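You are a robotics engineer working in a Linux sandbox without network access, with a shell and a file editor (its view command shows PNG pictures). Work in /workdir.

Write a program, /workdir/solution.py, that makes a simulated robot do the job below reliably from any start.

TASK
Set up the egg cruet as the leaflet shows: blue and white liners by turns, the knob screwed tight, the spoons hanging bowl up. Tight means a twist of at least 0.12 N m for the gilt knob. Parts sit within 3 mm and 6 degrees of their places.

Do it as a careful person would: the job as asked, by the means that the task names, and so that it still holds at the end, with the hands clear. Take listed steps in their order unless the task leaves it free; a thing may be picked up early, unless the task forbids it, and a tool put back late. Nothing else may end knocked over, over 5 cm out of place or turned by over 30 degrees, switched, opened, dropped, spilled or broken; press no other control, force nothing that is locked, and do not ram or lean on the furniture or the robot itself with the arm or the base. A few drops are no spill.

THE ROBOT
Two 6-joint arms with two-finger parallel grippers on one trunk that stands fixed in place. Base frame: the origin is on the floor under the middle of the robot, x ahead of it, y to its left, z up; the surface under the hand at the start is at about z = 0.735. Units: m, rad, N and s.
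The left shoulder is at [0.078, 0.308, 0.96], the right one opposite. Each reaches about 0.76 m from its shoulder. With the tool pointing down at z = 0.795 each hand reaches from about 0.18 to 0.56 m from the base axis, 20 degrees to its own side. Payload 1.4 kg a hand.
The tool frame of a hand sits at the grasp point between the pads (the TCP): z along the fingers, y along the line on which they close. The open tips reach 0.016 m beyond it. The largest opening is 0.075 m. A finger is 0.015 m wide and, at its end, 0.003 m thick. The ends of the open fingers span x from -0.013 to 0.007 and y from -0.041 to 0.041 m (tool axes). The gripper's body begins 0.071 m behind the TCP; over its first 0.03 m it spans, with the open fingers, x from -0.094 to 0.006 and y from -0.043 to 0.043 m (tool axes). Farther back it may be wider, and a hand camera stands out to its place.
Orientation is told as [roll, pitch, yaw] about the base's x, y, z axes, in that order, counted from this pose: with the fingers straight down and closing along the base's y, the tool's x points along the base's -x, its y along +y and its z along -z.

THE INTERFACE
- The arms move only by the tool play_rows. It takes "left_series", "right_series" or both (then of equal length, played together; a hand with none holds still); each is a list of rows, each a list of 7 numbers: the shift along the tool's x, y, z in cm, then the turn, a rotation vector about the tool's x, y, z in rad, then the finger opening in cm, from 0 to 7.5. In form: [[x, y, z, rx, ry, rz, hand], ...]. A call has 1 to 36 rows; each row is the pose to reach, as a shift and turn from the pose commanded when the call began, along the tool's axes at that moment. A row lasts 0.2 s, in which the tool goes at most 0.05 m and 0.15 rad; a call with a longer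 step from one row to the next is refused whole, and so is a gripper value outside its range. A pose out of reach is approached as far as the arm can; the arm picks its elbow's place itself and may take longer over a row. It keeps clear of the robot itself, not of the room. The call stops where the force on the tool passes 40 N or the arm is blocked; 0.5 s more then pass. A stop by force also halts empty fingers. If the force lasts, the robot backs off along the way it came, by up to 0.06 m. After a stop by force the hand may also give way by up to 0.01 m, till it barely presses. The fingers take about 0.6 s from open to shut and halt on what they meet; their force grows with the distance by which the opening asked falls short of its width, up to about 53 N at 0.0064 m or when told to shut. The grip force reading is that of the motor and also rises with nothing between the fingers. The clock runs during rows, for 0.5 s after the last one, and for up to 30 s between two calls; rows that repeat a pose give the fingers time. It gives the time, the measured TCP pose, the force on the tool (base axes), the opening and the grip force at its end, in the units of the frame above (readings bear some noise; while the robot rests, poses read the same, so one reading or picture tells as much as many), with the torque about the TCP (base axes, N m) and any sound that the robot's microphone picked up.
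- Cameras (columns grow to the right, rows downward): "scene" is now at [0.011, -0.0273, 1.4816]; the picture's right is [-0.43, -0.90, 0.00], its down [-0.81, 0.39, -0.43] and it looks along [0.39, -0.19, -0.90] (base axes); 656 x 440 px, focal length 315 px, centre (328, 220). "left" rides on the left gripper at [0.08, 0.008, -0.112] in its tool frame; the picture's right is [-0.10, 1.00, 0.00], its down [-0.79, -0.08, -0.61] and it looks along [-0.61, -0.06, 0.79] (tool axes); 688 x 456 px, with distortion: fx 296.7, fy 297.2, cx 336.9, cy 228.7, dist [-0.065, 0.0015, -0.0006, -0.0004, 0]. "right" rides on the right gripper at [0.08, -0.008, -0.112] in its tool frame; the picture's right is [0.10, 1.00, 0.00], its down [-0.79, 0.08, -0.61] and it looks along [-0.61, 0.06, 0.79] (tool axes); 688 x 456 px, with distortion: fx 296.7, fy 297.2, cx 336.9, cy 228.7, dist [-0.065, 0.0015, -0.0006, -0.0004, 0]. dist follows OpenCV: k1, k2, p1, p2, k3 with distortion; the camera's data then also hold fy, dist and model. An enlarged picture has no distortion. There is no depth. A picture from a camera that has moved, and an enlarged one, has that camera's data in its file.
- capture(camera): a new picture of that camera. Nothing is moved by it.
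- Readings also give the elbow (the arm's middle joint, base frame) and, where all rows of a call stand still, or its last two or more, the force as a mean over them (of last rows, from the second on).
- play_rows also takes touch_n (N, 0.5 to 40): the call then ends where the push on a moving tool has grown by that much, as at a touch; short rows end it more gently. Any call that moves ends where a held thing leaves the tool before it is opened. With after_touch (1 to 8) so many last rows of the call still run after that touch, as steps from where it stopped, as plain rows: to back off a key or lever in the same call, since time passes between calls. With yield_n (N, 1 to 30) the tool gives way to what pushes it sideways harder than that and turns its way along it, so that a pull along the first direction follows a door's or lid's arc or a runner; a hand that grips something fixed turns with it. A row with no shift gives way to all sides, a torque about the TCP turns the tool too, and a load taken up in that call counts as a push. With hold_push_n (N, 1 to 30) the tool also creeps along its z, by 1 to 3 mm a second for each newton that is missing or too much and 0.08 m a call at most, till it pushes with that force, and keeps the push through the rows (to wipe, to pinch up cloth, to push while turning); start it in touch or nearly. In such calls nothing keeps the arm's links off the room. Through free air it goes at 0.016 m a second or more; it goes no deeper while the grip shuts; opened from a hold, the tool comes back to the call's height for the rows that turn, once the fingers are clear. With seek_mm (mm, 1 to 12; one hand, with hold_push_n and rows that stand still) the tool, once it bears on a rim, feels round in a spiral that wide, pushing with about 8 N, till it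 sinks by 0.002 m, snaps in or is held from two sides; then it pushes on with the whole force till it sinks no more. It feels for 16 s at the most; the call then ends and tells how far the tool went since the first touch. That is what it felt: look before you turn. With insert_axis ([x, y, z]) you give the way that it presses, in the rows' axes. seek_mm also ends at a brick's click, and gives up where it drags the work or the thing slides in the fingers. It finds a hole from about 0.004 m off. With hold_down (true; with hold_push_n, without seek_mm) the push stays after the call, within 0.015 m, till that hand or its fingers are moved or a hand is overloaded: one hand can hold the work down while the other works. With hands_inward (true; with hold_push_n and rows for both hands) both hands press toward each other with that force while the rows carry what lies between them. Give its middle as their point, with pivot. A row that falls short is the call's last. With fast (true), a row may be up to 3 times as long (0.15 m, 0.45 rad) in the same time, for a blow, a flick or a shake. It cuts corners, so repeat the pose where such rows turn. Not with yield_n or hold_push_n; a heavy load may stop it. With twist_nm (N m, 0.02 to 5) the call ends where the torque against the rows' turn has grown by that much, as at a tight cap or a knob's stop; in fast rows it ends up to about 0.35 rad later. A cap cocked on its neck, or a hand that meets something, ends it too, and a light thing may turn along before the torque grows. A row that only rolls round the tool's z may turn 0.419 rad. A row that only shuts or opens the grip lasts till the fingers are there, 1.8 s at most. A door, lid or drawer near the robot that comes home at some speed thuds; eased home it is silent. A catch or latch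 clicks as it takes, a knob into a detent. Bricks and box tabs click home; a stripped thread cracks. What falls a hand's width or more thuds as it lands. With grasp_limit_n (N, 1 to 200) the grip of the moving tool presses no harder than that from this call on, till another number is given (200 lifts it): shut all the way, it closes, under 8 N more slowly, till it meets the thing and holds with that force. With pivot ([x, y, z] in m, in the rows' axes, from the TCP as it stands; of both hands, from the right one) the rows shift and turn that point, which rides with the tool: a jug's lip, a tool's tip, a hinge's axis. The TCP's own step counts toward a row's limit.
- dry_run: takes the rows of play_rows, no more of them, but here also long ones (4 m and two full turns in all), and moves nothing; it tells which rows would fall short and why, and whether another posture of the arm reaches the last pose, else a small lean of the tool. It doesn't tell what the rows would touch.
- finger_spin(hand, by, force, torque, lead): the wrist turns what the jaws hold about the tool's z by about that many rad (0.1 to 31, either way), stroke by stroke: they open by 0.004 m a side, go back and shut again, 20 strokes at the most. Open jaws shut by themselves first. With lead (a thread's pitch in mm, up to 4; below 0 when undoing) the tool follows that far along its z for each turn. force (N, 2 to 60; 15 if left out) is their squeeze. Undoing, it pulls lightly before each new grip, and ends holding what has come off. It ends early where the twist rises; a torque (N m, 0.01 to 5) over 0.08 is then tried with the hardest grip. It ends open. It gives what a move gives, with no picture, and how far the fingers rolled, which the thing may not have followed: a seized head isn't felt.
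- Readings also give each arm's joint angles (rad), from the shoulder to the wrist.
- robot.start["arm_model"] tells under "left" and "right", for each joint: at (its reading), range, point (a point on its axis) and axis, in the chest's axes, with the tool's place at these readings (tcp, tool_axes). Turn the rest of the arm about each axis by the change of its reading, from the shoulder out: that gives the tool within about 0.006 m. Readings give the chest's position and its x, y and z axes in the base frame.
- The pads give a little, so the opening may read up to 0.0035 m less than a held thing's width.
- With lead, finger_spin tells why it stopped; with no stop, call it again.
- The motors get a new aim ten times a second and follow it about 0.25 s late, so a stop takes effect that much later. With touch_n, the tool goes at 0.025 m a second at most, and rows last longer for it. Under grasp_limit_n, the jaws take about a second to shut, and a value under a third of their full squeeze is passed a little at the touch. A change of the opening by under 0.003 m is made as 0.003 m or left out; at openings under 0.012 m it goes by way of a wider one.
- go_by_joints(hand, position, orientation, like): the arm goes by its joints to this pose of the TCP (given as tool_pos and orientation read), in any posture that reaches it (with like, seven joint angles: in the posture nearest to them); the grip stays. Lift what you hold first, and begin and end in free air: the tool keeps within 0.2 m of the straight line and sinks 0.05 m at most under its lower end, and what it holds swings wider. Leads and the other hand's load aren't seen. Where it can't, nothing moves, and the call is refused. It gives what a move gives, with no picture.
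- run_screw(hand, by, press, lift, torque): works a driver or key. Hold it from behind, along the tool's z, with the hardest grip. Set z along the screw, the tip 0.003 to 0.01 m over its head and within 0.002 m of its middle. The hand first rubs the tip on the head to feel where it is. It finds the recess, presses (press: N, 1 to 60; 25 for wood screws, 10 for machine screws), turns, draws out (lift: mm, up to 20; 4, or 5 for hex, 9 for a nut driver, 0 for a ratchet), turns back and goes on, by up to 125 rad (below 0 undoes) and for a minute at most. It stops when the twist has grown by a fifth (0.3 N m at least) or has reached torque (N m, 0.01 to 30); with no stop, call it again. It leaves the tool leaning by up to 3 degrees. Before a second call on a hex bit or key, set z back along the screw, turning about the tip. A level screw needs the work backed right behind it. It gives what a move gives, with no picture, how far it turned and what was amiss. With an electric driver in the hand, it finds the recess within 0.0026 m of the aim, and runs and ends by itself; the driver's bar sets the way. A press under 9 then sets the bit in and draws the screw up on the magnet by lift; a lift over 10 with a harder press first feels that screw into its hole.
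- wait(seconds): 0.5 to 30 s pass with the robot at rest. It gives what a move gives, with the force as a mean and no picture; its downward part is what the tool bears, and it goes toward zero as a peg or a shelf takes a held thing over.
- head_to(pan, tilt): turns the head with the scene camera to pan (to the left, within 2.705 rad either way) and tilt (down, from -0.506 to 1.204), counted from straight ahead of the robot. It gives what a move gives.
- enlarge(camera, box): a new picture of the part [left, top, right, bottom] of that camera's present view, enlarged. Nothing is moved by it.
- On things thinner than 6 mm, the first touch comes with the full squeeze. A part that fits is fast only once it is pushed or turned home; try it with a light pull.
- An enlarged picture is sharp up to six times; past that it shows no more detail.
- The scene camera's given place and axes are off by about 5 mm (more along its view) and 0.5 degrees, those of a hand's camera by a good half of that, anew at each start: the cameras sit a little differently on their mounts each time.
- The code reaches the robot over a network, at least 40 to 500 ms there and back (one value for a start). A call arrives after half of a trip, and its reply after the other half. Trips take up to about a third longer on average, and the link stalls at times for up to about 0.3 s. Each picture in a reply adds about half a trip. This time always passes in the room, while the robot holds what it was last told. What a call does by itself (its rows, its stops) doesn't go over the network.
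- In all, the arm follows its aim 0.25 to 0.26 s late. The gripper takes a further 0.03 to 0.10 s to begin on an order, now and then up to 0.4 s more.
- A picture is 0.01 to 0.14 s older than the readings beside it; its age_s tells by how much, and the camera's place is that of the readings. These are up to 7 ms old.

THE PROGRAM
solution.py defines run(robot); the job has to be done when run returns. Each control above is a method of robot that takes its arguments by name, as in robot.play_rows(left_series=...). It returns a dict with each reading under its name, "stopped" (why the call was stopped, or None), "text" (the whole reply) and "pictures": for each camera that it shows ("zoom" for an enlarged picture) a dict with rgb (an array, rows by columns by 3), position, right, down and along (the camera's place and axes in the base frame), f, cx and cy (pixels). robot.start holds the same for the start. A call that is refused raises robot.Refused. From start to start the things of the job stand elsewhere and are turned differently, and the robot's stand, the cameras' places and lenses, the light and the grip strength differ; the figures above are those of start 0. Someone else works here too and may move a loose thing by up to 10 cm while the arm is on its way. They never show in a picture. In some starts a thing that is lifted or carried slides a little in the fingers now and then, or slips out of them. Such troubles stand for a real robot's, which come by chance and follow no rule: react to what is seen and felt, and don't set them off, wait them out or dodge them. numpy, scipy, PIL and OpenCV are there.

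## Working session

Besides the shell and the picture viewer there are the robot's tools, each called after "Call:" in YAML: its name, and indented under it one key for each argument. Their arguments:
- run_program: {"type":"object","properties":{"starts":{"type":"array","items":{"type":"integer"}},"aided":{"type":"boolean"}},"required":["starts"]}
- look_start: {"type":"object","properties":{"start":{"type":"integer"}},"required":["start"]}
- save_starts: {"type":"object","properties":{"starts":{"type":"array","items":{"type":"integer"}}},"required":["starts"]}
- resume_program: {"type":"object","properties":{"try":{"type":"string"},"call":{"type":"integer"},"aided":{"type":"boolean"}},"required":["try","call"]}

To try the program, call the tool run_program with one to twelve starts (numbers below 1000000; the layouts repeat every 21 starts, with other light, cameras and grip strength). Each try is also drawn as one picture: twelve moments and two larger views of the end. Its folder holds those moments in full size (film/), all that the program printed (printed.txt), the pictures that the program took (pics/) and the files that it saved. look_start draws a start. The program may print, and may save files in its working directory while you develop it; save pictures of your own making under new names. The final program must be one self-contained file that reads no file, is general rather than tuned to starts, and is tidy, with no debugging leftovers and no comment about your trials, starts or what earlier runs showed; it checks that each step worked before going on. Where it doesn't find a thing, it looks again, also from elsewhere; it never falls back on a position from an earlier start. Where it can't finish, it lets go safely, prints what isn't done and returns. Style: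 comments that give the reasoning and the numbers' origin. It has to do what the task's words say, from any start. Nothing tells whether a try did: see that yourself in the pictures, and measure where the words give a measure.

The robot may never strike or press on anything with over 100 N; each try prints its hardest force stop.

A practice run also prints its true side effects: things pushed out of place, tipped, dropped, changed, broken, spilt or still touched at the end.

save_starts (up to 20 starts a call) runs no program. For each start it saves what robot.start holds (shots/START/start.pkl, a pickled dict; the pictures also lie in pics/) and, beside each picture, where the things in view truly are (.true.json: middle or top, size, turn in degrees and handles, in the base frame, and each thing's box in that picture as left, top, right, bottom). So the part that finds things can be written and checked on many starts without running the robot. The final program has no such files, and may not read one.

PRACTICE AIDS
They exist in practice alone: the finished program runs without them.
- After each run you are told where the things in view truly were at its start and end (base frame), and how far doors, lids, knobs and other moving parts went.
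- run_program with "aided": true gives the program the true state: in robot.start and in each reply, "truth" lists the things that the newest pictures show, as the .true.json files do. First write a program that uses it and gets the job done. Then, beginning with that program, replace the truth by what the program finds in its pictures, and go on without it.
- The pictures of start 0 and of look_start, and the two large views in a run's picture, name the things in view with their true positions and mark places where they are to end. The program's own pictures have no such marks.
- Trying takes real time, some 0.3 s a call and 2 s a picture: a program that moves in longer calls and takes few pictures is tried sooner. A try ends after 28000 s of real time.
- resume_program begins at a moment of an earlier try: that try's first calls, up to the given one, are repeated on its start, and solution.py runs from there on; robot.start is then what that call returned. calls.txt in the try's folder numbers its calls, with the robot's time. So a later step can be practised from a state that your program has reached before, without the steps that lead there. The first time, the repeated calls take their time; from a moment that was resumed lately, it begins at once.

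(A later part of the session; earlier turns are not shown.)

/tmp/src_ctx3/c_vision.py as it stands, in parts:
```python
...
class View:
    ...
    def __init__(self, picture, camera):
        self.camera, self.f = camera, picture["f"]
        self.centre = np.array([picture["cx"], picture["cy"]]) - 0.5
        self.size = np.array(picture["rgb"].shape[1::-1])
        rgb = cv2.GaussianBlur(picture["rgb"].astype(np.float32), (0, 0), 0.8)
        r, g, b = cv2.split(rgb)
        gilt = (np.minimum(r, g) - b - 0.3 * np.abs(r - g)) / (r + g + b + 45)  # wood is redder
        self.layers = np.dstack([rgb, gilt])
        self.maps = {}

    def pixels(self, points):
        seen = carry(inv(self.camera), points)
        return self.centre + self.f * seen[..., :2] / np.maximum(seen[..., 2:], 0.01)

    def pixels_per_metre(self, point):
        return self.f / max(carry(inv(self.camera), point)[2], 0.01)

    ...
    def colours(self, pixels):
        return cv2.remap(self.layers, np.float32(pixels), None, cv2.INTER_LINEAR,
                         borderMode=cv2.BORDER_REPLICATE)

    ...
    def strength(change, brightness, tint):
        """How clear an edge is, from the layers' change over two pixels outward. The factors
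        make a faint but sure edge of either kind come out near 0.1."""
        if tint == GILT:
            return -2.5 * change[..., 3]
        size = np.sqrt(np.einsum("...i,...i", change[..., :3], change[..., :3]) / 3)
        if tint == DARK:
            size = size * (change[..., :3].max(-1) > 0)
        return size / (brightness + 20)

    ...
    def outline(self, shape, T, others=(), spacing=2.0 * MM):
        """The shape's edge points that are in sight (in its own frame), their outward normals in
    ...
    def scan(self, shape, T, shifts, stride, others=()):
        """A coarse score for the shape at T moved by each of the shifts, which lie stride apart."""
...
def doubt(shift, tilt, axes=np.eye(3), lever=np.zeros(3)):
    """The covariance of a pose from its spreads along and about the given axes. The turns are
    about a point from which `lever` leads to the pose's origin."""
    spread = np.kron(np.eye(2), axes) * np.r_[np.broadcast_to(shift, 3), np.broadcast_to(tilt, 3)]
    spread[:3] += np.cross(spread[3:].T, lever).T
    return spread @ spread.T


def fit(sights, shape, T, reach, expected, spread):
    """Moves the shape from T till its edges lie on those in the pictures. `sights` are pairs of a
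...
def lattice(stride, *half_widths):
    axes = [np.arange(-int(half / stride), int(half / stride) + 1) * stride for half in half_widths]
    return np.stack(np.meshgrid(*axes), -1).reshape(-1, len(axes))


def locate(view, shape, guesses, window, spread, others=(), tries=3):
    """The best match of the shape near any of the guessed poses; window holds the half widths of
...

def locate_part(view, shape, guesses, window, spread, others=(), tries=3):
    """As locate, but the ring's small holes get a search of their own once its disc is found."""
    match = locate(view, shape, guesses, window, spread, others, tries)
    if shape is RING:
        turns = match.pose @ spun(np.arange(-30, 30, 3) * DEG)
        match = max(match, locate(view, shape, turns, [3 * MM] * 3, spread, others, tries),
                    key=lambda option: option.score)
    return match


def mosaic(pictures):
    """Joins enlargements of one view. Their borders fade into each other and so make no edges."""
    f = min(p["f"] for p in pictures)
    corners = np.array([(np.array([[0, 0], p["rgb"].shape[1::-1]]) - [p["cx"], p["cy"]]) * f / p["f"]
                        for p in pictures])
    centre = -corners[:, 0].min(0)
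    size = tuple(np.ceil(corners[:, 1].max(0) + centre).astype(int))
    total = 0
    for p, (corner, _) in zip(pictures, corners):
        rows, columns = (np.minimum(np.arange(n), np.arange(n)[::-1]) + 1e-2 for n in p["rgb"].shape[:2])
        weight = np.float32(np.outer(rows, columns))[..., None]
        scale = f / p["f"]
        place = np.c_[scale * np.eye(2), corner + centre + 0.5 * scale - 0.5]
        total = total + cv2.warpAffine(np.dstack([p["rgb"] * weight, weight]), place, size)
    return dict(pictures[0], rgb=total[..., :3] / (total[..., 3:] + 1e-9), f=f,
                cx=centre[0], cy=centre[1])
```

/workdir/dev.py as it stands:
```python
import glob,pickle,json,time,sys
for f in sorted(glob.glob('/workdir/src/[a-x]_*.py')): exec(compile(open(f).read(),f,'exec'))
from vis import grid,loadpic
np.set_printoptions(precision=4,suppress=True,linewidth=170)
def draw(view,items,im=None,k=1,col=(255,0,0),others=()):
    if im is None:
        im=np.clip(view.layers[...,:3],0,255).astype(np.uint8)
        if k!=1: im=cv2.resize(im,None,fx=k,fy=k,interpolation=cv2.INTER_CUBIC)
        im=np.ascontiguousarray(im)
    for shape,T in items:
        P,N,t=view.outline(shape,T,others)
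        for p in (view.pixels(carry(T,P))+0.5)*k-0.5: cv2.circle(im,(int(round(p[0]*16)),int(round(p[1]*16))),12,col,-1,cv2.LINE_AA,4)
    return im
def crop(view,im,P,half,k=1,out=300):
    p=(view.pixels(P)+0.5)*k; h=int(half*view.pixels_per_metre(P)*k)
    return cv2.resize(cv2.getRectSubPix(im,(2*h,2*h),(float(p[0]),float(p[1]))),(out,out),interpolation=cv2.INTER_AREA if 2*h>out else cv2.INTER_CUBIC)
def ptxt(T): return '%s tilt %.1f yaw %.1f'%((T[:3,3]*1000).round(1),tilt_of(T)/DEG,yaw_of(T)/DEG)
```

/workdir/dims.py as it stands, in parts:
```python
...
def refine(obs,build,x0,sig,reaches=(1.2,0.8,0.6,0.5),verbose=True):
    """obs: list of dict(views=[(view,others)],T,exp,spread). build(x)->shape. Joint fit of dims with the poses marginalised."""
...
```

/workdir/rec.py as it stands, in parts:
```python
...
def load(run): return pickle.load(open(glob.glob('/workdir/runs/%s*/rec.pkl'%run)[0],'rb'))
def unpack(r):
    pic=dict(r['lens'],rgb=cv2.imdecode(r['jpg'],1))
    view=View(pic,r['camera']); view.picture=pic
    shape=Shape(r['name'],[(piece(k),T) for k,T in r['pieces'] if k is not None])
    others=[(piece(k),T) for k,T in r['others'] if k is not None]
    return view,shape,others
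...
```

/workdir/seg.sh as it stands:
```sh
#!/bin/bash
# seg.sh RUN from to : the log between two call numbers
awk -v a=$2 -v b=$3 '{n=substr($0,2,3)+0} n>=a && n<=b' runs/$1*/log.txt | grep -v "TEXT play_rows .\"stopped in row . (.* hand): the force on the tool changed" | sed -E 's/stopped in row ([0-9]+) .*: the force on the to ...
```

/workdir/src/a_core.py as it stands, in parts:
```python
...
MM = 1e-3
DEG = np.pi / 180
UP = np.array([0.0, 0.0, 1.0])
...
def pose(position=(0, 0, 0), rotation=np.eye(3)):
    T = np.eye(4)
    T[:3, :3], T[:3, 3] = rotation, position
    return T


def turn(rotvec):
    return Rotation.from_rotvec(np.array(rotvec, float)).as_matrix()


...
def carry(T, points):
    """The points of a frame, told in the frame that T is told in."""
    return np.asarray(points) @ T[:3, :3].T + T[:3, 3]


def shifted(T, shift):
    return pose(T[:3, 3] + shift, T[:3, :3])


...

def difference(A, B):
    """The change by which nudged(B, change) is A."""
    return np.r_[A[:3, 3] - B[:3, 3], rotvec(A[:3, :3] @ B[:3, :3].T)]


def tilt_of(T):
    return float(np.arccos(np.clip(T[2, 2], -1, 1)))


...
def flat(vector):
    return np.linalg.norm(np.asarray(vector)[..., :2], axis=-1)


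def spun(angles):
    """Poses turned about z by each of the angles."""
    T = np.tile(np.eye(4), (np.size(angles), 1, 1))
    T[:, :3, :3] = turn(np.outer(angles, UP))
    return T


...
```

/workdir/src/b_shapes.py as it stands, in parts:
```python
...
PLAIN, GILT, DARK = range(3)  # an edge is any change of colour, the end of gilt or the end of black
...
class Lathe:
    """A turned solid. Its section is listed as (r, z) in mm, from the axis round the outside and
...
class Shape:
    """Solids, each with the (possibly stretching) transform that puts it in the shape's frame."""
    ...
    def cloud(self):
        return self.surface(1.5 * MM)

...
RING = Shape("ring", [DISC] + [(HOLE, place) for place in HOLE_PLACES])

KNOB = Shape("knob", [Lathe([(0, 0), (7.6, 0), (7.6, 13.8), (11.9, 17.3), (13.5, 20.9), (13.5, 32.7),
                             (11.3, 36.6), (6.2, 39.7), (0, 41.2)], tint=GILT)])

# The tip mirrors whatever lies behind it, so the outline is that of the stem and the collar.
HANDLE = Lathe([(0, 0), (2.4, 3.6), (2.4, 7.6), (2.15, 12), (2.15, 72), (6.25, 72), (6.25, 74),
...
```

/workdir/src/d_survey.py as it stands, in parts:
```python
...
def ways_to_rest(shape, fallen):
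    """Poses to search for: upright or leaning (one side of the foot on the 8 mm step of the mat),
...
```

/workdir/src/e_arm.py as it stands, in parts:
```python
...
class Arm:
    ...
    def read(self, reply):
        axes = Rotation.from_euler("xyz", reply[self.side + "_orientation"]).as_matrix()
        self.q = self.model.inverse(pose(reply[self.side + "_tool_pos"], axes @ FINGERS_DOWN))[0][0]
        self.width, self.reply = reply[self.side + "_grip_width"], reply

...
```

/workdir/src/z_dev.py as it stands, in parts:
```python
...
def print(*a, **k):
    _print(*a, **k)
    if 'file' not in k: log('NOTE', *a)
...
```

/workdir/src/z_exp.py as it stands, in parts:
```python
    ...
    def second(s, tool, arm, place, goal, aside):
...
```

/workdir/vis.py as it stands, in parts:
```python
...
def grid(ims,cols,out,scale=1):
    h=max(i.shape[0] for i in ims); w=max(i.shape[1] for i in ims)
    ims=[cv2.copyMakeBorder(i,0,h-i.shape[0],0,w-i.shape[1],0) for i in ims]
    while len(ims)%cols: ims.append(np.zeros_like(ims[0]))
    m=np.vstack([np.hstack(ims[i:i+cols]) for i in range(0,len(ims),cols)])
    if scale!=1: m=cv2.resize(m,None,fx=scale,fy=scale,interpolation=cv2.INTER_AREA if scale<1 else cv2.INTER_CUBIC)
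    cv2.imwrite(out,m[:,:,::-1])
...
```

View /workdir/pics/r1.png

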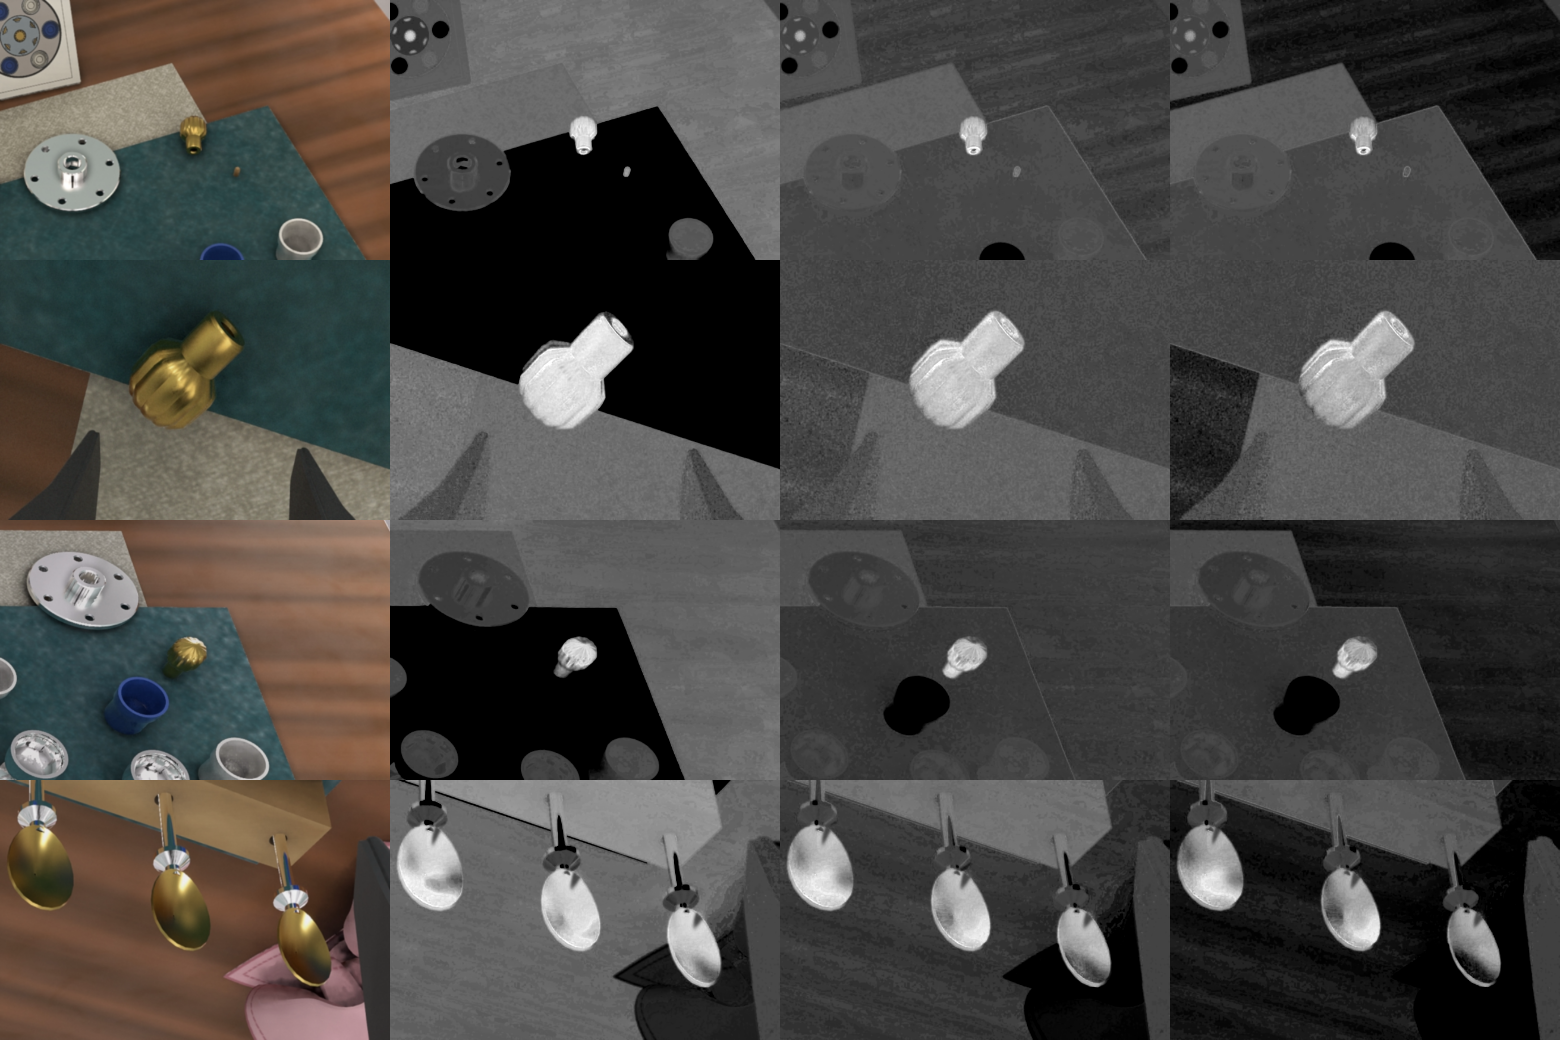

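View /workdir/pics/r2.png

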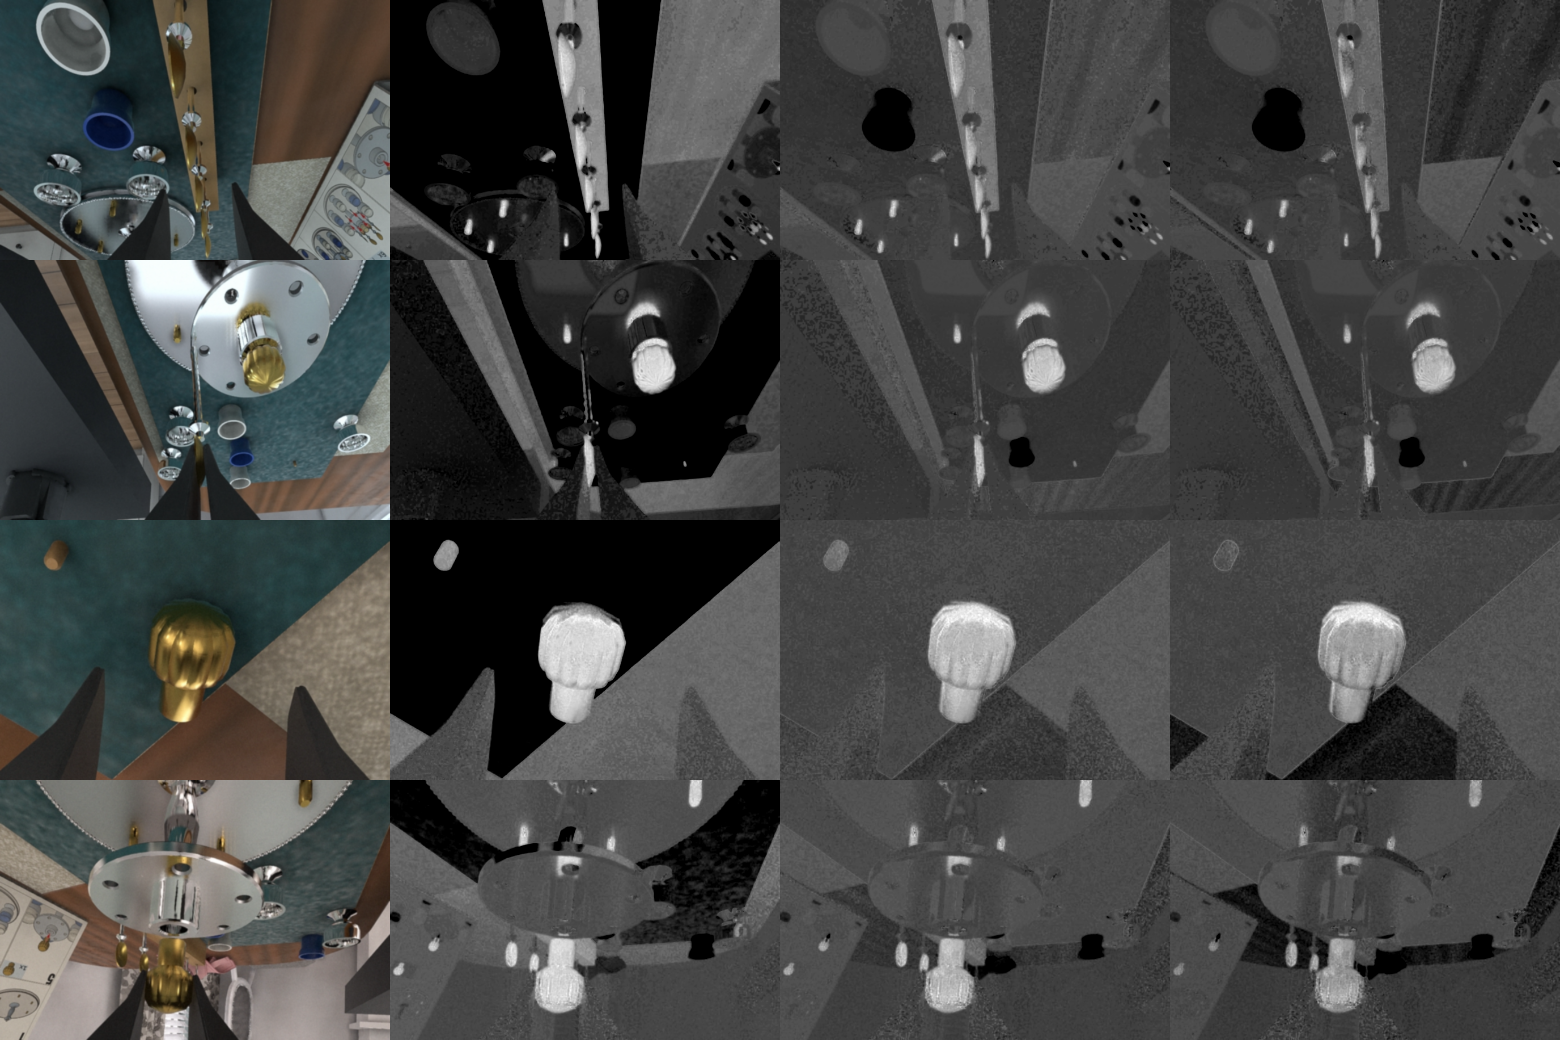

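```bash
cd /workdir && python - <<'E'
import re
p='src/c_vision.py'; s=open(p).read()
s=s.replace('''        gilt = (np.minimum(r, g) - b - 0.3 * np.abs(r - g)) / (r + g + b + 45)  # wood is redder
        self.layers = np.dstack([rgb, gilt])''','''        # Gilt swallows blue, whatever it mirrors; so does wood, but that is redder.
        gilt = np.maximum(0.55 * (g - b - 0.7 * np.maximum(r - g, 0)) / (g + b + 20), -0.02)
        self.layers = np.dstack([rgb, gilt])''')
open(p,'w').write(s)
E
cat dims.py | head -30; cat > t12.py <<'E'
from dims import *
import rec
def knob(x): return Shape('k',[Lathe([(0,0),(x[12],0),(x[0],x[13]),(x[0],x[1]),(x[2],x[3]),(x[4],x[5]),(x[4],x[6]),(x[7],x[8]),(x[9],x[10]),(0,x[11])],tint=GILT)])
x=[7.6,13.8,11.9,17.3,13.5,20.9,32.7,11.3,36.6,6.2,39.7,41.2,6.9,0.7]
o=[];sh=knob(x)
for run in ('022_start3','022_start4','022_start12','022_start14','019_start3','019_start4','017_start4','020_start3','020_start4'):
    seen=[]
    for r in rec.load(run):
        if r['name']=='knob' and r['pose'][2,3]<0.78 and r['pose'][1,3]<-0.3 and r['tag']!='seat' and not any(h==r['hand'] and flat(p-r['pose'][:3,3])<0.03 for h,p in seen):
            v,_,ot=rec.unpack(r); c=carry(r['pose'],KNOB.middle); c[2]=0.743; seen.append((r['hand'],r['pose'][:3,3]))
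            W=[shifted(T,c) for T in ways_to_rest(KNOB,False)]; sp=doubt([0.01,0.01,0.004],0.2)
            up=locate(v,sh,W[:1],(0.012,0.012,0.008),sp,ot,2); ly=locate(v,sh,W[1:],(0.012,0.012,0.008),sp,ot,5); m=max(up,ly,key=lambda m:m.score)
            g=v.colours(v.pixels(carry(m.pose,KNOB.cloud[::7]))[None])[0][:,3]
            print(len(o),run,r['hand'],'was %.2f up %.2f lying %.2f t%.0f z%.0f'%(r['score'],up.score,ly.score,tilt_of(ly.pose)/DEG,carry(m.pose,[0,0,0.027])[2]*1000),np.percentile(g,[35,50,65]).round(2))
            if m.score>0.4: o.append(dict(views=[(v,ot)],T=m.pose,exp=m.pose,spread=doubt(0.003,0.06)))
x=refine(o,knob,x,[.3,1,1,1,0.03,1,1,1,1,1,1,.3,.5,.5]); sh=knob(x); ims=[]
for q in o:
    v=q['views'][0][0]; im=np.ascontiguousarray(cv2.resize(v.picture['rgb'],None,fx=1,fy=1)); k=300/(0.056*v.pixels_per_metre(q['T'][:3,3]))
    im=draw(v,[(sh,q['T'])],k=k,others=q['views'][0][1]); ims+=[crop(v,im,carry(q['T'],[0,0,0.02]),0.028,k,260)]
grid(ims[:24],6,'pics/r.png')
E
python t12.py
```

```text
from dev import *
def refine(obs,build,x0,sig,reaches=(1.2,0.8,0.6,0.5),verbose=True):
    """obs: list of dict(views=[(view,others)],T,exp,spread). build(x)->shape. Joint fit of dims with the poses marginalised."""
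    x=np.array(x0,float); sig=np.array(sig,float)
    for reach in reaches:
        shape=build(x); H=np.diag(1/sig**2); g=(np.array(x0)-x)/sig**2; sc=[]
        shapes=[build(x+np.eye(len(x))[i]*0.02) for i in range(len(x))]
        for o in obs:
            m=fit(o['views'],shape,o['T'],reach*MM,o['exp'],o['spread']); o['T']=T=m.pose; sc.append(m.score); o['score']=m.score
            A=np.zeros((6+len(x),)*2); b=np.zeros(6+len(x)); A[:6,:6]=inv(o['spread']); b[:6]=inv(o['spread'])@difference(o['exp'],T)
            for v,others in o['views']:
                P,N,t=v.outline(shape,T,others)
                if len(P)<8: continue
                W=carry(T,P); px=v.pixels(W); w=max(1.5,reach*MM*v.pixels_per_metre(T[:3,3])); gap,st=v.nearest_edges(px,N,t,w)
                J=[np.sum((v.pixels(carry(nudged(T,np.eye(6)[i]*1e-5),P))-px)*N,1)/1e-5 for i in range(6)]
                for s2 in shapes:
                    Q=np.vstack([carry(pl,so.edges(carry(inv(T@pl),v.camera[:3,3]),2*MM)[0]) for so,pl in s2.pieces])
                    d=np.linalg.norm(P[:,None]-Q[None],axis=2); k=d.argmin(1); ok=d.min(1)<0.1*MM
                    J.append(ok*np.sum((v.pixels(carry(T,Q[k]))-px)*N,1)/0.02)
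                J=np.array(J).T; tr=0.25*st**2/(st**2+0.06**2)/((0.4*w)**2+gap**2)
                A+=J.T@(J*tr[:,None]); b+=J.T@(tr*gap)
            K=A[6:,:6]@inv(A[:6,:6]); H+=A[6:,6:]-K@A[:6,6:]; g+=b[6:]-K@b[:6]
        x=x+np.linalg.solve(H,g)
        if verbose: print('  score %.3f'%np.mean(sc),x.round(2))
    print('  sd',np.sqrt(np.diag(inv(H))).round(2))
    return x
def cup(x): return Shape('cup',[Lathe([(0,0),(x[0],0),(x[0],x[1]),(10.5,6),(7.5,12),(7.5,16.5),(13,19),(18,23),(x[2],28),(x[2],40.5),(x[3],41.5),(x[3],42.8),(x[4],42.8),(19.,28),(0,20)],rims=[2,11,12],flanks=[8])])
def liner(x): return Shape('l',[Lathe([(0,0),(x[0],0),(x[1],21),(x[2],25),(x[3],35),(x[4],35),(16,4),(0,3)],rims=[1,4,5],flanks=[1,3])])
def ring(x):
    hole=Lathe([(0,4),(x[5],4),(x[5],x[1]),(0,x[1])],rims=[2])
0 022_start3 False was 0.56 up 0.51 lying 0.52 t92 z759 [0.09 0.1  0.11]
1 022_start3 True was 0.23 up 0.19 lying 0.46 t92 z757 [0.1  0.11 0.12]
2 022_start4 False was 0.61 up 0.59 lying 0.52 t84 z776 [0.08 0.1  0.11]
3 022_start12 False was 0.38 up 0.33 lying 0.47 t90 z758 [0.08 0.1  0.11]
4 022_start12 True was 0.46 up 0.33 lying 0.28 t84 z770 [0.08 0.1  0.11]
4 022_start12 False was 0.80 up 0.33 lying 0.63 t85 z763 [0.08 0.1  0.11]
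5 022_start12 True was 0.57 up 0.27 lying 0.55 t83 z767 [0.1  0.11 0.11]
6 022_start14 False was 0.67 up 0.41 lying 0.50 t87 z765 [0.07 0.09 0.1 ]
7 022_start14 True was 0.42 up 0.23 lying 0.36 t91 z755 [0.08 0.1  0.11]
7 022_start14 True was 0.40 up 0.22 lying 0.23 t86 z766 [0.11 0.11 0.12]
7 022_start14 False was 0.73 up 0.33 lying 0.64 t85 z767 [0.08 0.1  0.11]
8 019_start3 False was 0.55 up 0.48 lying 0.48 t92 z762 [0.09 0.11 0.11]
9 019_start3 True was 0.56 up 0.29 lying 0.54 t86 z759 [0.1  0.11 0.12]
10 019_start4 False was 0.69 up 0.56 lying 0.50 t85 z773 [0.08 0.1  0.11]
11 019_start4 False was 0.47 up 0.56 lying 0.48 t85 z769 [0.08 0.1  0.11]
12 019_start4 True was 0.49 up 0.36 lying 0.19 t86 z780 [0.08 0.1  0.11]
12 017_start4 False was 0.71 up 0.58 lying 0.52 t84 z773 [0.08 0.1  0.11]
13 017_start4 True was 0.53 up 0.38 lying 0.20 t87 z779 [0.08 0.1  0.11]
  score 0.549 [ 7.58 13.9  11.93 17.61 13.51 21.03 32.77 11.14 36.87  6.31 39.57 41.17  7.02  0.79]
  score 0.552 [ 7.56 13.93 11.85 17.62 13.51 21.09 32.8  11.14 36.93  6.36 39.56 41.14  6.99  0.82]
  score 0.561 [ 7.56 13.94 11.79 17.58 13.51 21.09 32.79 11.13 36.94  6.23 39.58 41.12  7.04  0.84]
  score 0.546 [ 7.56 13.93 11.8  17.6  13.51 21.1  32.8  11.14 36.94  6.32 39.54 41.13  7.02  0.91]
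  sd [0.06 0.27 0.37 0.5  0.03 0.34 0.3  0.2  0.21 0.82 0.42 0.23 0.23 0.31]
```

View /workdir/pics/r.png

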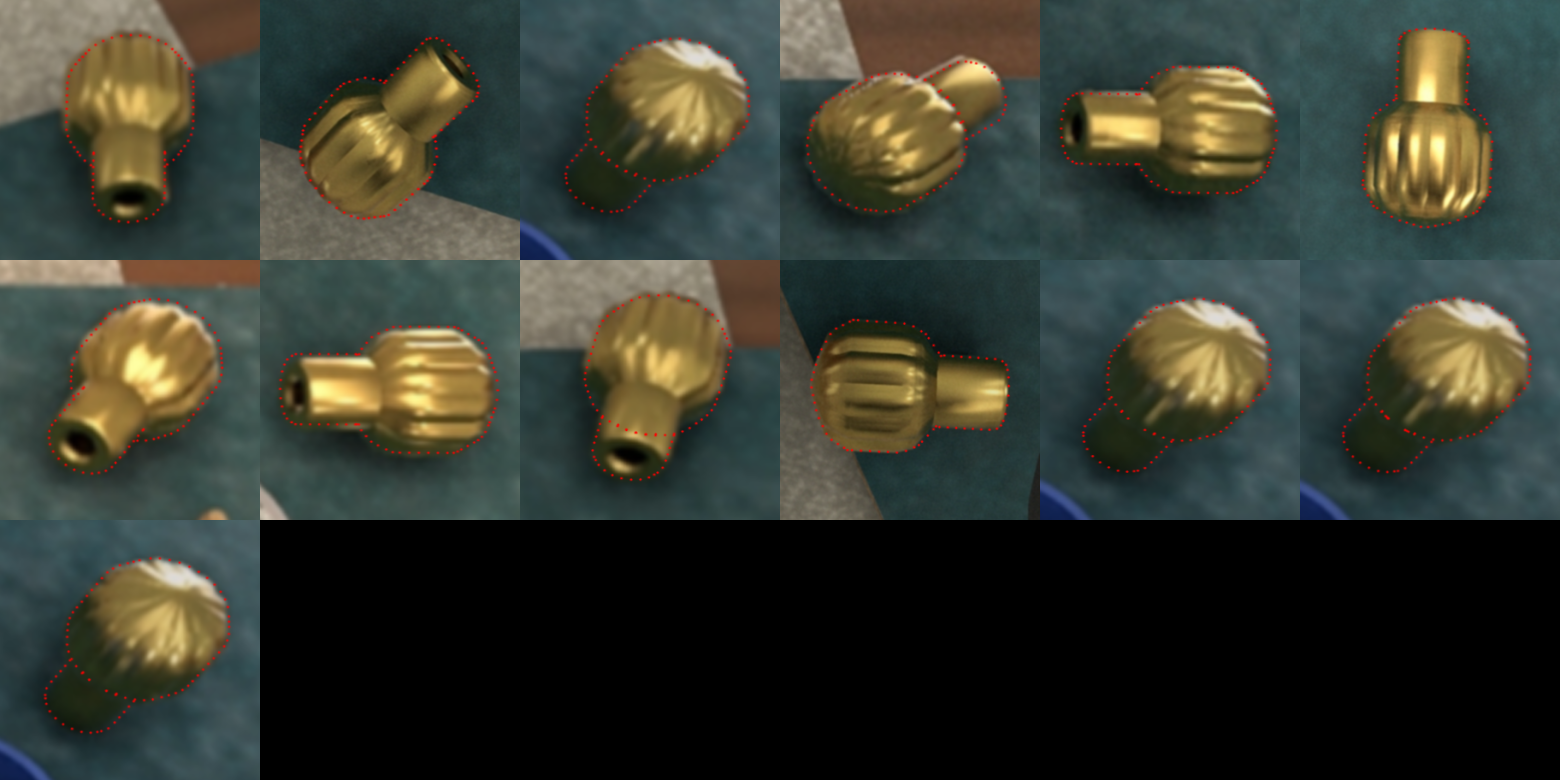

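```bash
cd /workdir && python - <<'E'
p='src/b_shapes.py'; s=open(p).read()
a=s.index('KNOB = Shape("knob"'); b=s.index('# The tip mirrors')
s=s[:a]+'''BORE = Lathe([(0, 0), (3.4, 0), (3.4, 0.5), (0, 0.5)], rims=[1])
KNOB = Shape("knob", [BORE, Lathe(
    [(0, 0), (7, 0), (7.6, 0.9), (7.6, 13.9), (11.8, 17.6), (13.5, 21.1), (13.5, 32.8), (11.1, 36.9),
     (6.3, 39.5), (0, 41.1)], tint=GILT)])

'''+s[b:]
open(p,'w').write(s)
p='src/c_vision.py'; s=open(p).read()
s=s.replace("self.layers = np.dstack([rgb, gilt])","self.layers = np.dstack([rgb, cv2.GaussianBlur(gilt, (0, 0), 0.8)])").replace("return -2.5 * change[..., 3]","return -4.5 * change[..., 3]")
a=s.index('def locate_part'); b=s.index('def mosaic')
s=s[:a]+'''def locate_part(view, shape, guesses, window, spread, others=(), tries=3):
    """As locate, with a second search for what a first one may miss: the turn of the ring's small
    holes, and the way that the knob's stem points."""
    match = locate(view, shape, guesses, window, spread, others, tries)
    if shape is RING:
        guesses = match.pose @ spun(np.arange(-30, 30, 3) * DEG)
    elif shape is KNOB:
        head = carry(match.pose, 27 * MM * UP)
        guesses = [swung(match.pose, head, match.pose[:3, :2] @ lean) for lean in lattice(8 * DEG, 0.3, 0.3)]
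    else:
        return match
    return max(match, locate(view, shape, guesses, [3 * MM] * 3, spread, others, tries),
               key=lambda option: option.score)


def fit_across(first, second, shape, T, spread):
    """One picture tells little of a thing's distance and of its lean along the line of sight. A second
    one from the side is searched for just these two. Then the thing is fitted to both."""
    middle = carry(T, shape.middle)
    ray = unit(middle - first[0].camera[:3, 3])
    shifts = lattice(0.5 * MM, 20 * MM, 2 * MM) @ [ray, T[:3, 2]]
    leans = [swung(T, middle, a * DEG * unit(np.cross(ray, T[:3, 2]))) for a in range(-40, 41)]
    scores = np.array([second[0].scan(shape, lean, shifts, 0.5 * MM, second[1]) for lean in leans])
    i, j = np.unravel_index(np.argmax(scores), scores.shape)
    T = shifted(leans[i], shifts[j])
    return fit([first, second], shape, T, 0.8 * MM, T, spread)._replace(score=scores.max())


'''+s[b:]
open(p,'w').write(s)
p='src/a_core.py'; s=open(p).read()
s=s.replace('''def difference(A, B):''','''def swung(T, point, rotvec_):
    """T turned about an axis through the point, in outer axes."""
    return pose(point, turn(rotvec_)) @ shifted(T, -point)


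def difference(A, B):''')
s=s.replace('''def spun(angles):''','''def unit(vector):
    return vector / np.linalg.norm(vector, axis=-1, keepdims=True)


def spun(angles):''')
open(p,'w').write(s)
E
cat > t13.py <<'E'
from dev import *
import rec
ims=[]
for run in ('022_start3','022_start4','022_start12','022_start14','019_start3','019_start4','017_start4'):
    seen=[]
    for r in rec.load(run):
        if r['name']=='knob' and r['pose'][2,3]<0.78 and r['tag']!='seat' and not any(h==r['hand'] and flat(p-r['pose'][:3,3])<0.03 for h,p in seen):
            v,_,ot=rec.unpack(r); ot=[o for o in ot if o[0] is not None]; c=carry(r['pose'],KNOB.middle); c[2]=0.743; seen.append((r['hand'],r['pose'][:3,3]))
            W=[shifted(T,c) for T in ways_to_rest(KNOB,False)]; sp=doubt([0.01,0.01,0.004],0.15); t0=time.time()
            up=locate(v,KNOB,W[:1],(0.012,0.012,0.008),sp,ot,2); ly=locate_part(v,KNOB,W[1:],(0.012,0.012,0.008),sp,ot,4); m=max(up,ly,key=lambda m:m.score)
            g=v.colours(v.pixels(carry(m.pose,KNOB.cloud[::7]))[None])[0][:,3]
            print(len(ims),run,r['hand'],'was %.2f up %.2f lying %.2f t%.0f z%.0f'%(r['score'],up.score,ly.score,tilt_of(ly.pose)/DEG,carry(m.pose,[0,0,0.027])[2]*1000),np.percentile(g,[35,50,65]).round(2),'vis %.2f'%(len(v.outline(KNOB,m.pose,ot)[0])/max(1,len(v.outline(KNOB,m.pose)[0]))),'%.1fs'%(time.time()-t0))
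            k=300/(0.056*v.pixels_per_metre(m.pose[:3,3])); im=draw(v,[(KNOB,m.pose)],k=k,others=ot); ims+=[crop(v,im,carry(m.pose,[0,0,0.02]),0.028,k,220)]
grid(ims,7,'pics/r.png')
E
python t13.py
```

```text
0 022_start3 False was 0.56 up 0.54 lying 0.57 t94 z761 [0.09 0.1  0.11] vis 1.00 0.8s
1 022_start3 True was 0.23 up 0.23 lying 0.53 t95 z757 [0.1  0.11 0.12] vis 1.00 0.9s
2 022_start4 False was 0.61 up 0.65 lying 0.49 t87 z777 [0.07 0.09 0.1 ] vis 1.00 0.9s
3 022_start4 True was 0.03 up 0.08 lying 0.15 t73 z761 [-0.01 -0.01 -0.01] vis 1.00 1.0s
4 022_start4 True was 0.62 up 0.55 lying 0.71 t84 z765 [0.02 0.05 0.08] vis 0.59 0.8s
5 022_start4 True was 0.44 up 0.62 lying 0.71 t75 z758 [0.08 0.09 0.1 ] vis 0.43 0.9s
6 022_start4 True was 0.33 up 0.31 lying 0.47 t84 z755 [0.09 0.1  0.12] vis 0.43 0.9s
7 022_start4 True was 0.56 up 0.57 lying 0.63 t71 z763 [0.1  0.1  0.11] vis 0.37 0.8s
8 022_start4 True was 0.42 up 0.40 lying 0.39 t83 z774 [0.01 0.06 0.09] vis 0.48 0.8s
9 022_start12 False was 0.38 up 0.35 lying 0.54 t96 z754 [0.08 0.09 0.1 ] vis 1.00 0.8s
10 022_start12 True was 0.46 up 0.31 lying 0.49 t91 z765 [0.08 0.1  0.1 ] vis 1.00 0.6s
11 022_start12 False was 0.80 up 0.35 lying 0.68 t79 z758 [0.1  0.11 0.11] vis 1.00 0.7s
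12 022_start12 True was 0.57 up 0.41 lying 0.69 t84 z767 [0.1  0.11 0.11] vis 1.00 0.8s
13 022_start14 False was 0.67 up 0.44 lying 0.63 t93 z741 [0.09 0.1  0.11] vis 1.00 0.6s
14 022_start14 True was 0.42 up 0.27 lying 0.43 t92 z755 [0.09 0.11 0.11] vis 1.00 0.7s
15 022_start14 True was 0.40 up 0.22 lying 0.26 t103 z760 [0.09 0.11 0.12] vis 0.91 0.5s
16 022_start14 False was 0.73 up 0.38 lying 0.72 t80 z765 [0.09 0.1  0.11] vis 1.00 0.8s
17 019_start3 False was 0.55 up 0.54 lying 0.61 t93 z760 [0.1  0.11 0.11] vis 1.00 0.7s
18 019_start3 True was 0.56 up 0.30 lying 0.67 t88 z759 [0.1  0.11 0.12] vis 1.00 0.9s
19 019_start3 False was 0.68 up 0.50 lying 0.86 t91 z761 [0.1  0.11 0.11] vis 1.00 0.8s
20 019_start3 True was 0.50 up 0.26 lying 0.70 t83 z760 [0.11 0.12 0.12] vis 1.00 0.8s
21 019_start4 False was 0.69 up 0.64 lying 0.51 t86 z777 [0.07 0.09 0.1 ] vis 1.00 0.7s
22 019_start4 False was 0.47 up 0.64 lying 0.52 t87 z769 [0.08 0.09 0.1 ] vis 1.00 0.7s
23 019_start4 True was 0.49 up 0.47 lying 0.24 t93 z781 [0.06 0.09 0.11] vis 1.00 0.8s
24 017_start4 False was 0.71 up 0.66 lying 0.51 t75 z773 [0.08 0.1  0.1 ] vis 1.00 0.7s
25 017_start4 True was 0.53 up 0.49 lying 0.22 t89 z779 [0.07 0.09 0.11] vis 1.00 0.5s
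```

```bash
cd /workdir && ./seg.sh 022_start12 238 262 | grep -v "#\|sink\|LEFT"; echo; ./seg.sh 022_start14 225 288 | grep -v "#\|sink\|LEFT" | cut -c1-130; cat runs/022_start12/printed.txt | tail -5; ls runs/022_start12
```

```text
238 swing -24 F [2.7, 0.9, -1.8] T [0.04, 0.3, 0.01] 
239 NOTE wait 0.0 0.02
240 jaws w 41.4 f 0.0 F [0.5, 0.9, -1.3]
241 swing -0 F [0.3, 0.0, -1.7] T [0.0, -0.04, -0.01] 
242 knob knob ok [-0. -0.2 -5.1] [ 0.2 -0.2 60.1] firm 0.49 play -0.1
244 jaws w 26.7 f 14.9 F [-0.3, -0.3, -0.7]
245 TEXT play_rows ['stopped in row 6 (right hand): the torque grew by the amount asked; the commanded pose is now the measured one']
245 swing -18 F [-2.8, -0.2, 0.1] T [0.01, -0.11, -0.11] stopped in row 6 (
246 jaws w 40.8 f 0.1 F [-0.8, 0.9, 0.0]
247 swing 1 F [-0.2, 0.1, -0.6] T [0.01, -0.04, -0.07] 
248 knob knob ok [-0.1 0. -5.5] [-0.1 -0.1 60.1] firm 0.53 play -0.1
250 jaws w 27.3 f 7.6 F [-0.4, 0.5, -0.2]
251 jaws w 26.7 f 17.7 F [-0.2, 0.3, 1.0]
252 swing -7 F [0.0, 1.8, 4.3] T [-0.13, 0.0, 0.08] 
253 NOTE wait 0.01 0.06
254 jaws w 26.4 f 23.8 F [-0.4, 0.9, 0.4]
255 swing -14 F [-2.1, -1.0, 0.0] T [-0.02, 0.02, 0.42] 
256 NOTE wait 0.02 0.33
257 jaws w 41.4 f 0.1 F [0.1, 0.2, 0.6]
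258 rise r err [-0.5 0.3 -0.1] [0. 0. 0.5] F [-0.3, -0.7, -0.8] w 41.4 
258 NOTE tight z 91.5
259 travel r err [ 2. -1.9 2.4] [-0.6 0.1 0.2] F [0.8, -0.3, 1.0] w 41.4 

226 jaws w 26.6 f 15.9 F [0.2, -0.1, 0.0]
227 jaws w 26.5 f 21.8 F [-1.2, -0.7, -1.0]
228 swing -8 F [5.0, 2.9, 3.3] T [-0.02, 0.23, 0.08] 
229 NOTE wait 0.0 0.01
230 jaws w 26.4 f 26.6 F [0.6, 0.6, 2.6]
231 swing -16 F [-1.4, -1.4, -0.2] T [0.09, -0.1, 0.07] 
232 NOTE wait -0.01 0.01
233 jaws w 26.3 f 33.1 F [-2.7, -1.2, 1.2]
234 swing -24 F [-0.6, -0.8, 0.7] T [-0.06, 0.0, -0.01] 
235 NOTE wait 0.02 0.04
236 jaws w 41.3 f 0.0 F [0.2, 1.0, -0.1]
237 swing 0 F [-0.2, 0.1, -0.4] T [-0.03, -0.03, 0.0] 
238 knob knob ok [ 0.2 -0.1 -3.1] [ 0.2 0.4 30. ] firm 0.46 play -1.1
240 jaws w 26.7 f 14.0 F [0.1, -0.3, -0.7]
241 swing -150 F [-1.5, -1.4, 0.4] T [-0.01, -0.01, 0.05] 
242 jaws w 40.6 f 0.1 F [0.8, 0.6, -0.5]
243 swing 1 F [-0.2, -0.1, 0.0] T [0.01, -0.02, -0.05] 
244 knob knob ok [ 0.2 -0.1 -3.2] [ 0.3 0.3 30. ] firm 0.48 play -1.1
246 jaws w 26.5 f 15.2 F [0.9, 0.9, 1.2]
247 swing -150 F [-3.7, -2.2, 0.0] T [0.08, -0.09, 0.03] 
248 jaws w 41.5 f 0.1 F [-0.6, -0.8, 0.2]
249 swing -0 F [-1.2, -0.8, -0.3] T [0.01, -0.04, -0.04] 
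250 knob knob ok [ 0.2 -0.1 -3.8] [ 0.3 0.4 30. ] firm 0.49 play -1.1
252 jaws w 26.7 f 14.6 F [-1.9, -1.0, 0.3]
253 swing -150 F [-2.3, -0.7, 0.9] T [-0.01, -0.09, 0.05] 
254 jaws w 40.6 f 0.0 F [0.9, 0.7, 0.0]
255 swing 0 F [1.2, -0.1, 0.2] T [-0.01, -0.01, -0.02] 
256 knob knob ok [ 0.3 -0.1 -4.3] [ 0.2 0.3 30. ] firm 0.51 play -1.1
258 jaws w 26.7 f 11.7 F [1.4, 0.6, -0.3]
259 swing -150 F [-2.5, -2.4, -0.7] T [-0.03, 0.03, 0.06] 
260 jaws w 40.7 f 0.2 F [-0.3, -0.7, -0.2]
261 swing 0 F [3.1, 1.9, 0.4] T [-0.01, -0.01, -0.03] 
262 knob knob ok [ 0.2 -0.1 -4.5] [ 0.3 0.3 30. ] firm 0.46 play -1.1
264 jaws w 26.6 f 15.2 F [-0.4, 0.4, -0.6]
265 swing -150 F [1.3, 0.8, 0.9] T [-0.06, 0.08, 0.02] 
266 jaws w 40.6 f 0.1 F [-1.0, -0.2, -0.1]
267 swing -0 F [1.1, 1.0, 1.2] T [-0.03, -0.01, -0.01] 
268 knob knob ok [ 0.2 -0.1 -5. ] [ 0.3 0.2 30.1] firm 0.45 play -1.1
270 jaws w 26.6 f 15.7 F [-3.0, -1.1, -0.3]
271 TEXT play_rows ['stopped in row 11 (right hand): the torque grew by the amount asked; the commanded pose is now the measured o
271 swing -48 F [0.8, 0.6, 0.8] T [-0.03, -0.06, 0.0] stopped in row 11 
272 jaws w 40.7 f 0.0 F [4.8, 1.9, -0.4]
273 swing 0 F [4.6, 1.5, 0.4] T [-0.01, 0.01, 0.05] 
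274 knob knob ok [ 0.1 0.4 -5. ] [-0.8 0.4 30. ] firm 0.35 play -1.1
276 jaws w 27.3 f 9.1 F [-0.5, -0.7, 1.0]
277 jaws w 26.9 f 20.3 F [-0.3, -0.5, 0.8]
278 swing -7 F [-4.3, -1.5, 1.0] T [0.0, 0.07, 0.2] 
279 NOTE wait -0.02 0.16
280 jaws w 26.6 f 27.2 F [-1.7, -1.3, 1.2]
281 swing -15 F [0.0, 1.3, 0.5] T [0.02, 0.05, 0.26] 
282 NOTE wait 0.03 0.24
283 jaws w 41.1 f 0.0 F [-1.6, -0.6, -0.3]
284 rise r err [-1.6 -1.1 0.6] [-0.2 0.1 0.1] F [2.6, 2.1, 0.5] w 41.1 
284 NOTE tight z 92.0
285 travel r err [-1.3 -1.6 1.3] [-0.3 0.1 0.2] F [0.5, -1.4, 1.2] w 41.1 
calls.txt
film
film.png
lag.pkl
log.txt
pics
printed.txt
rec.pkl
shots.pkl
solution.py
```

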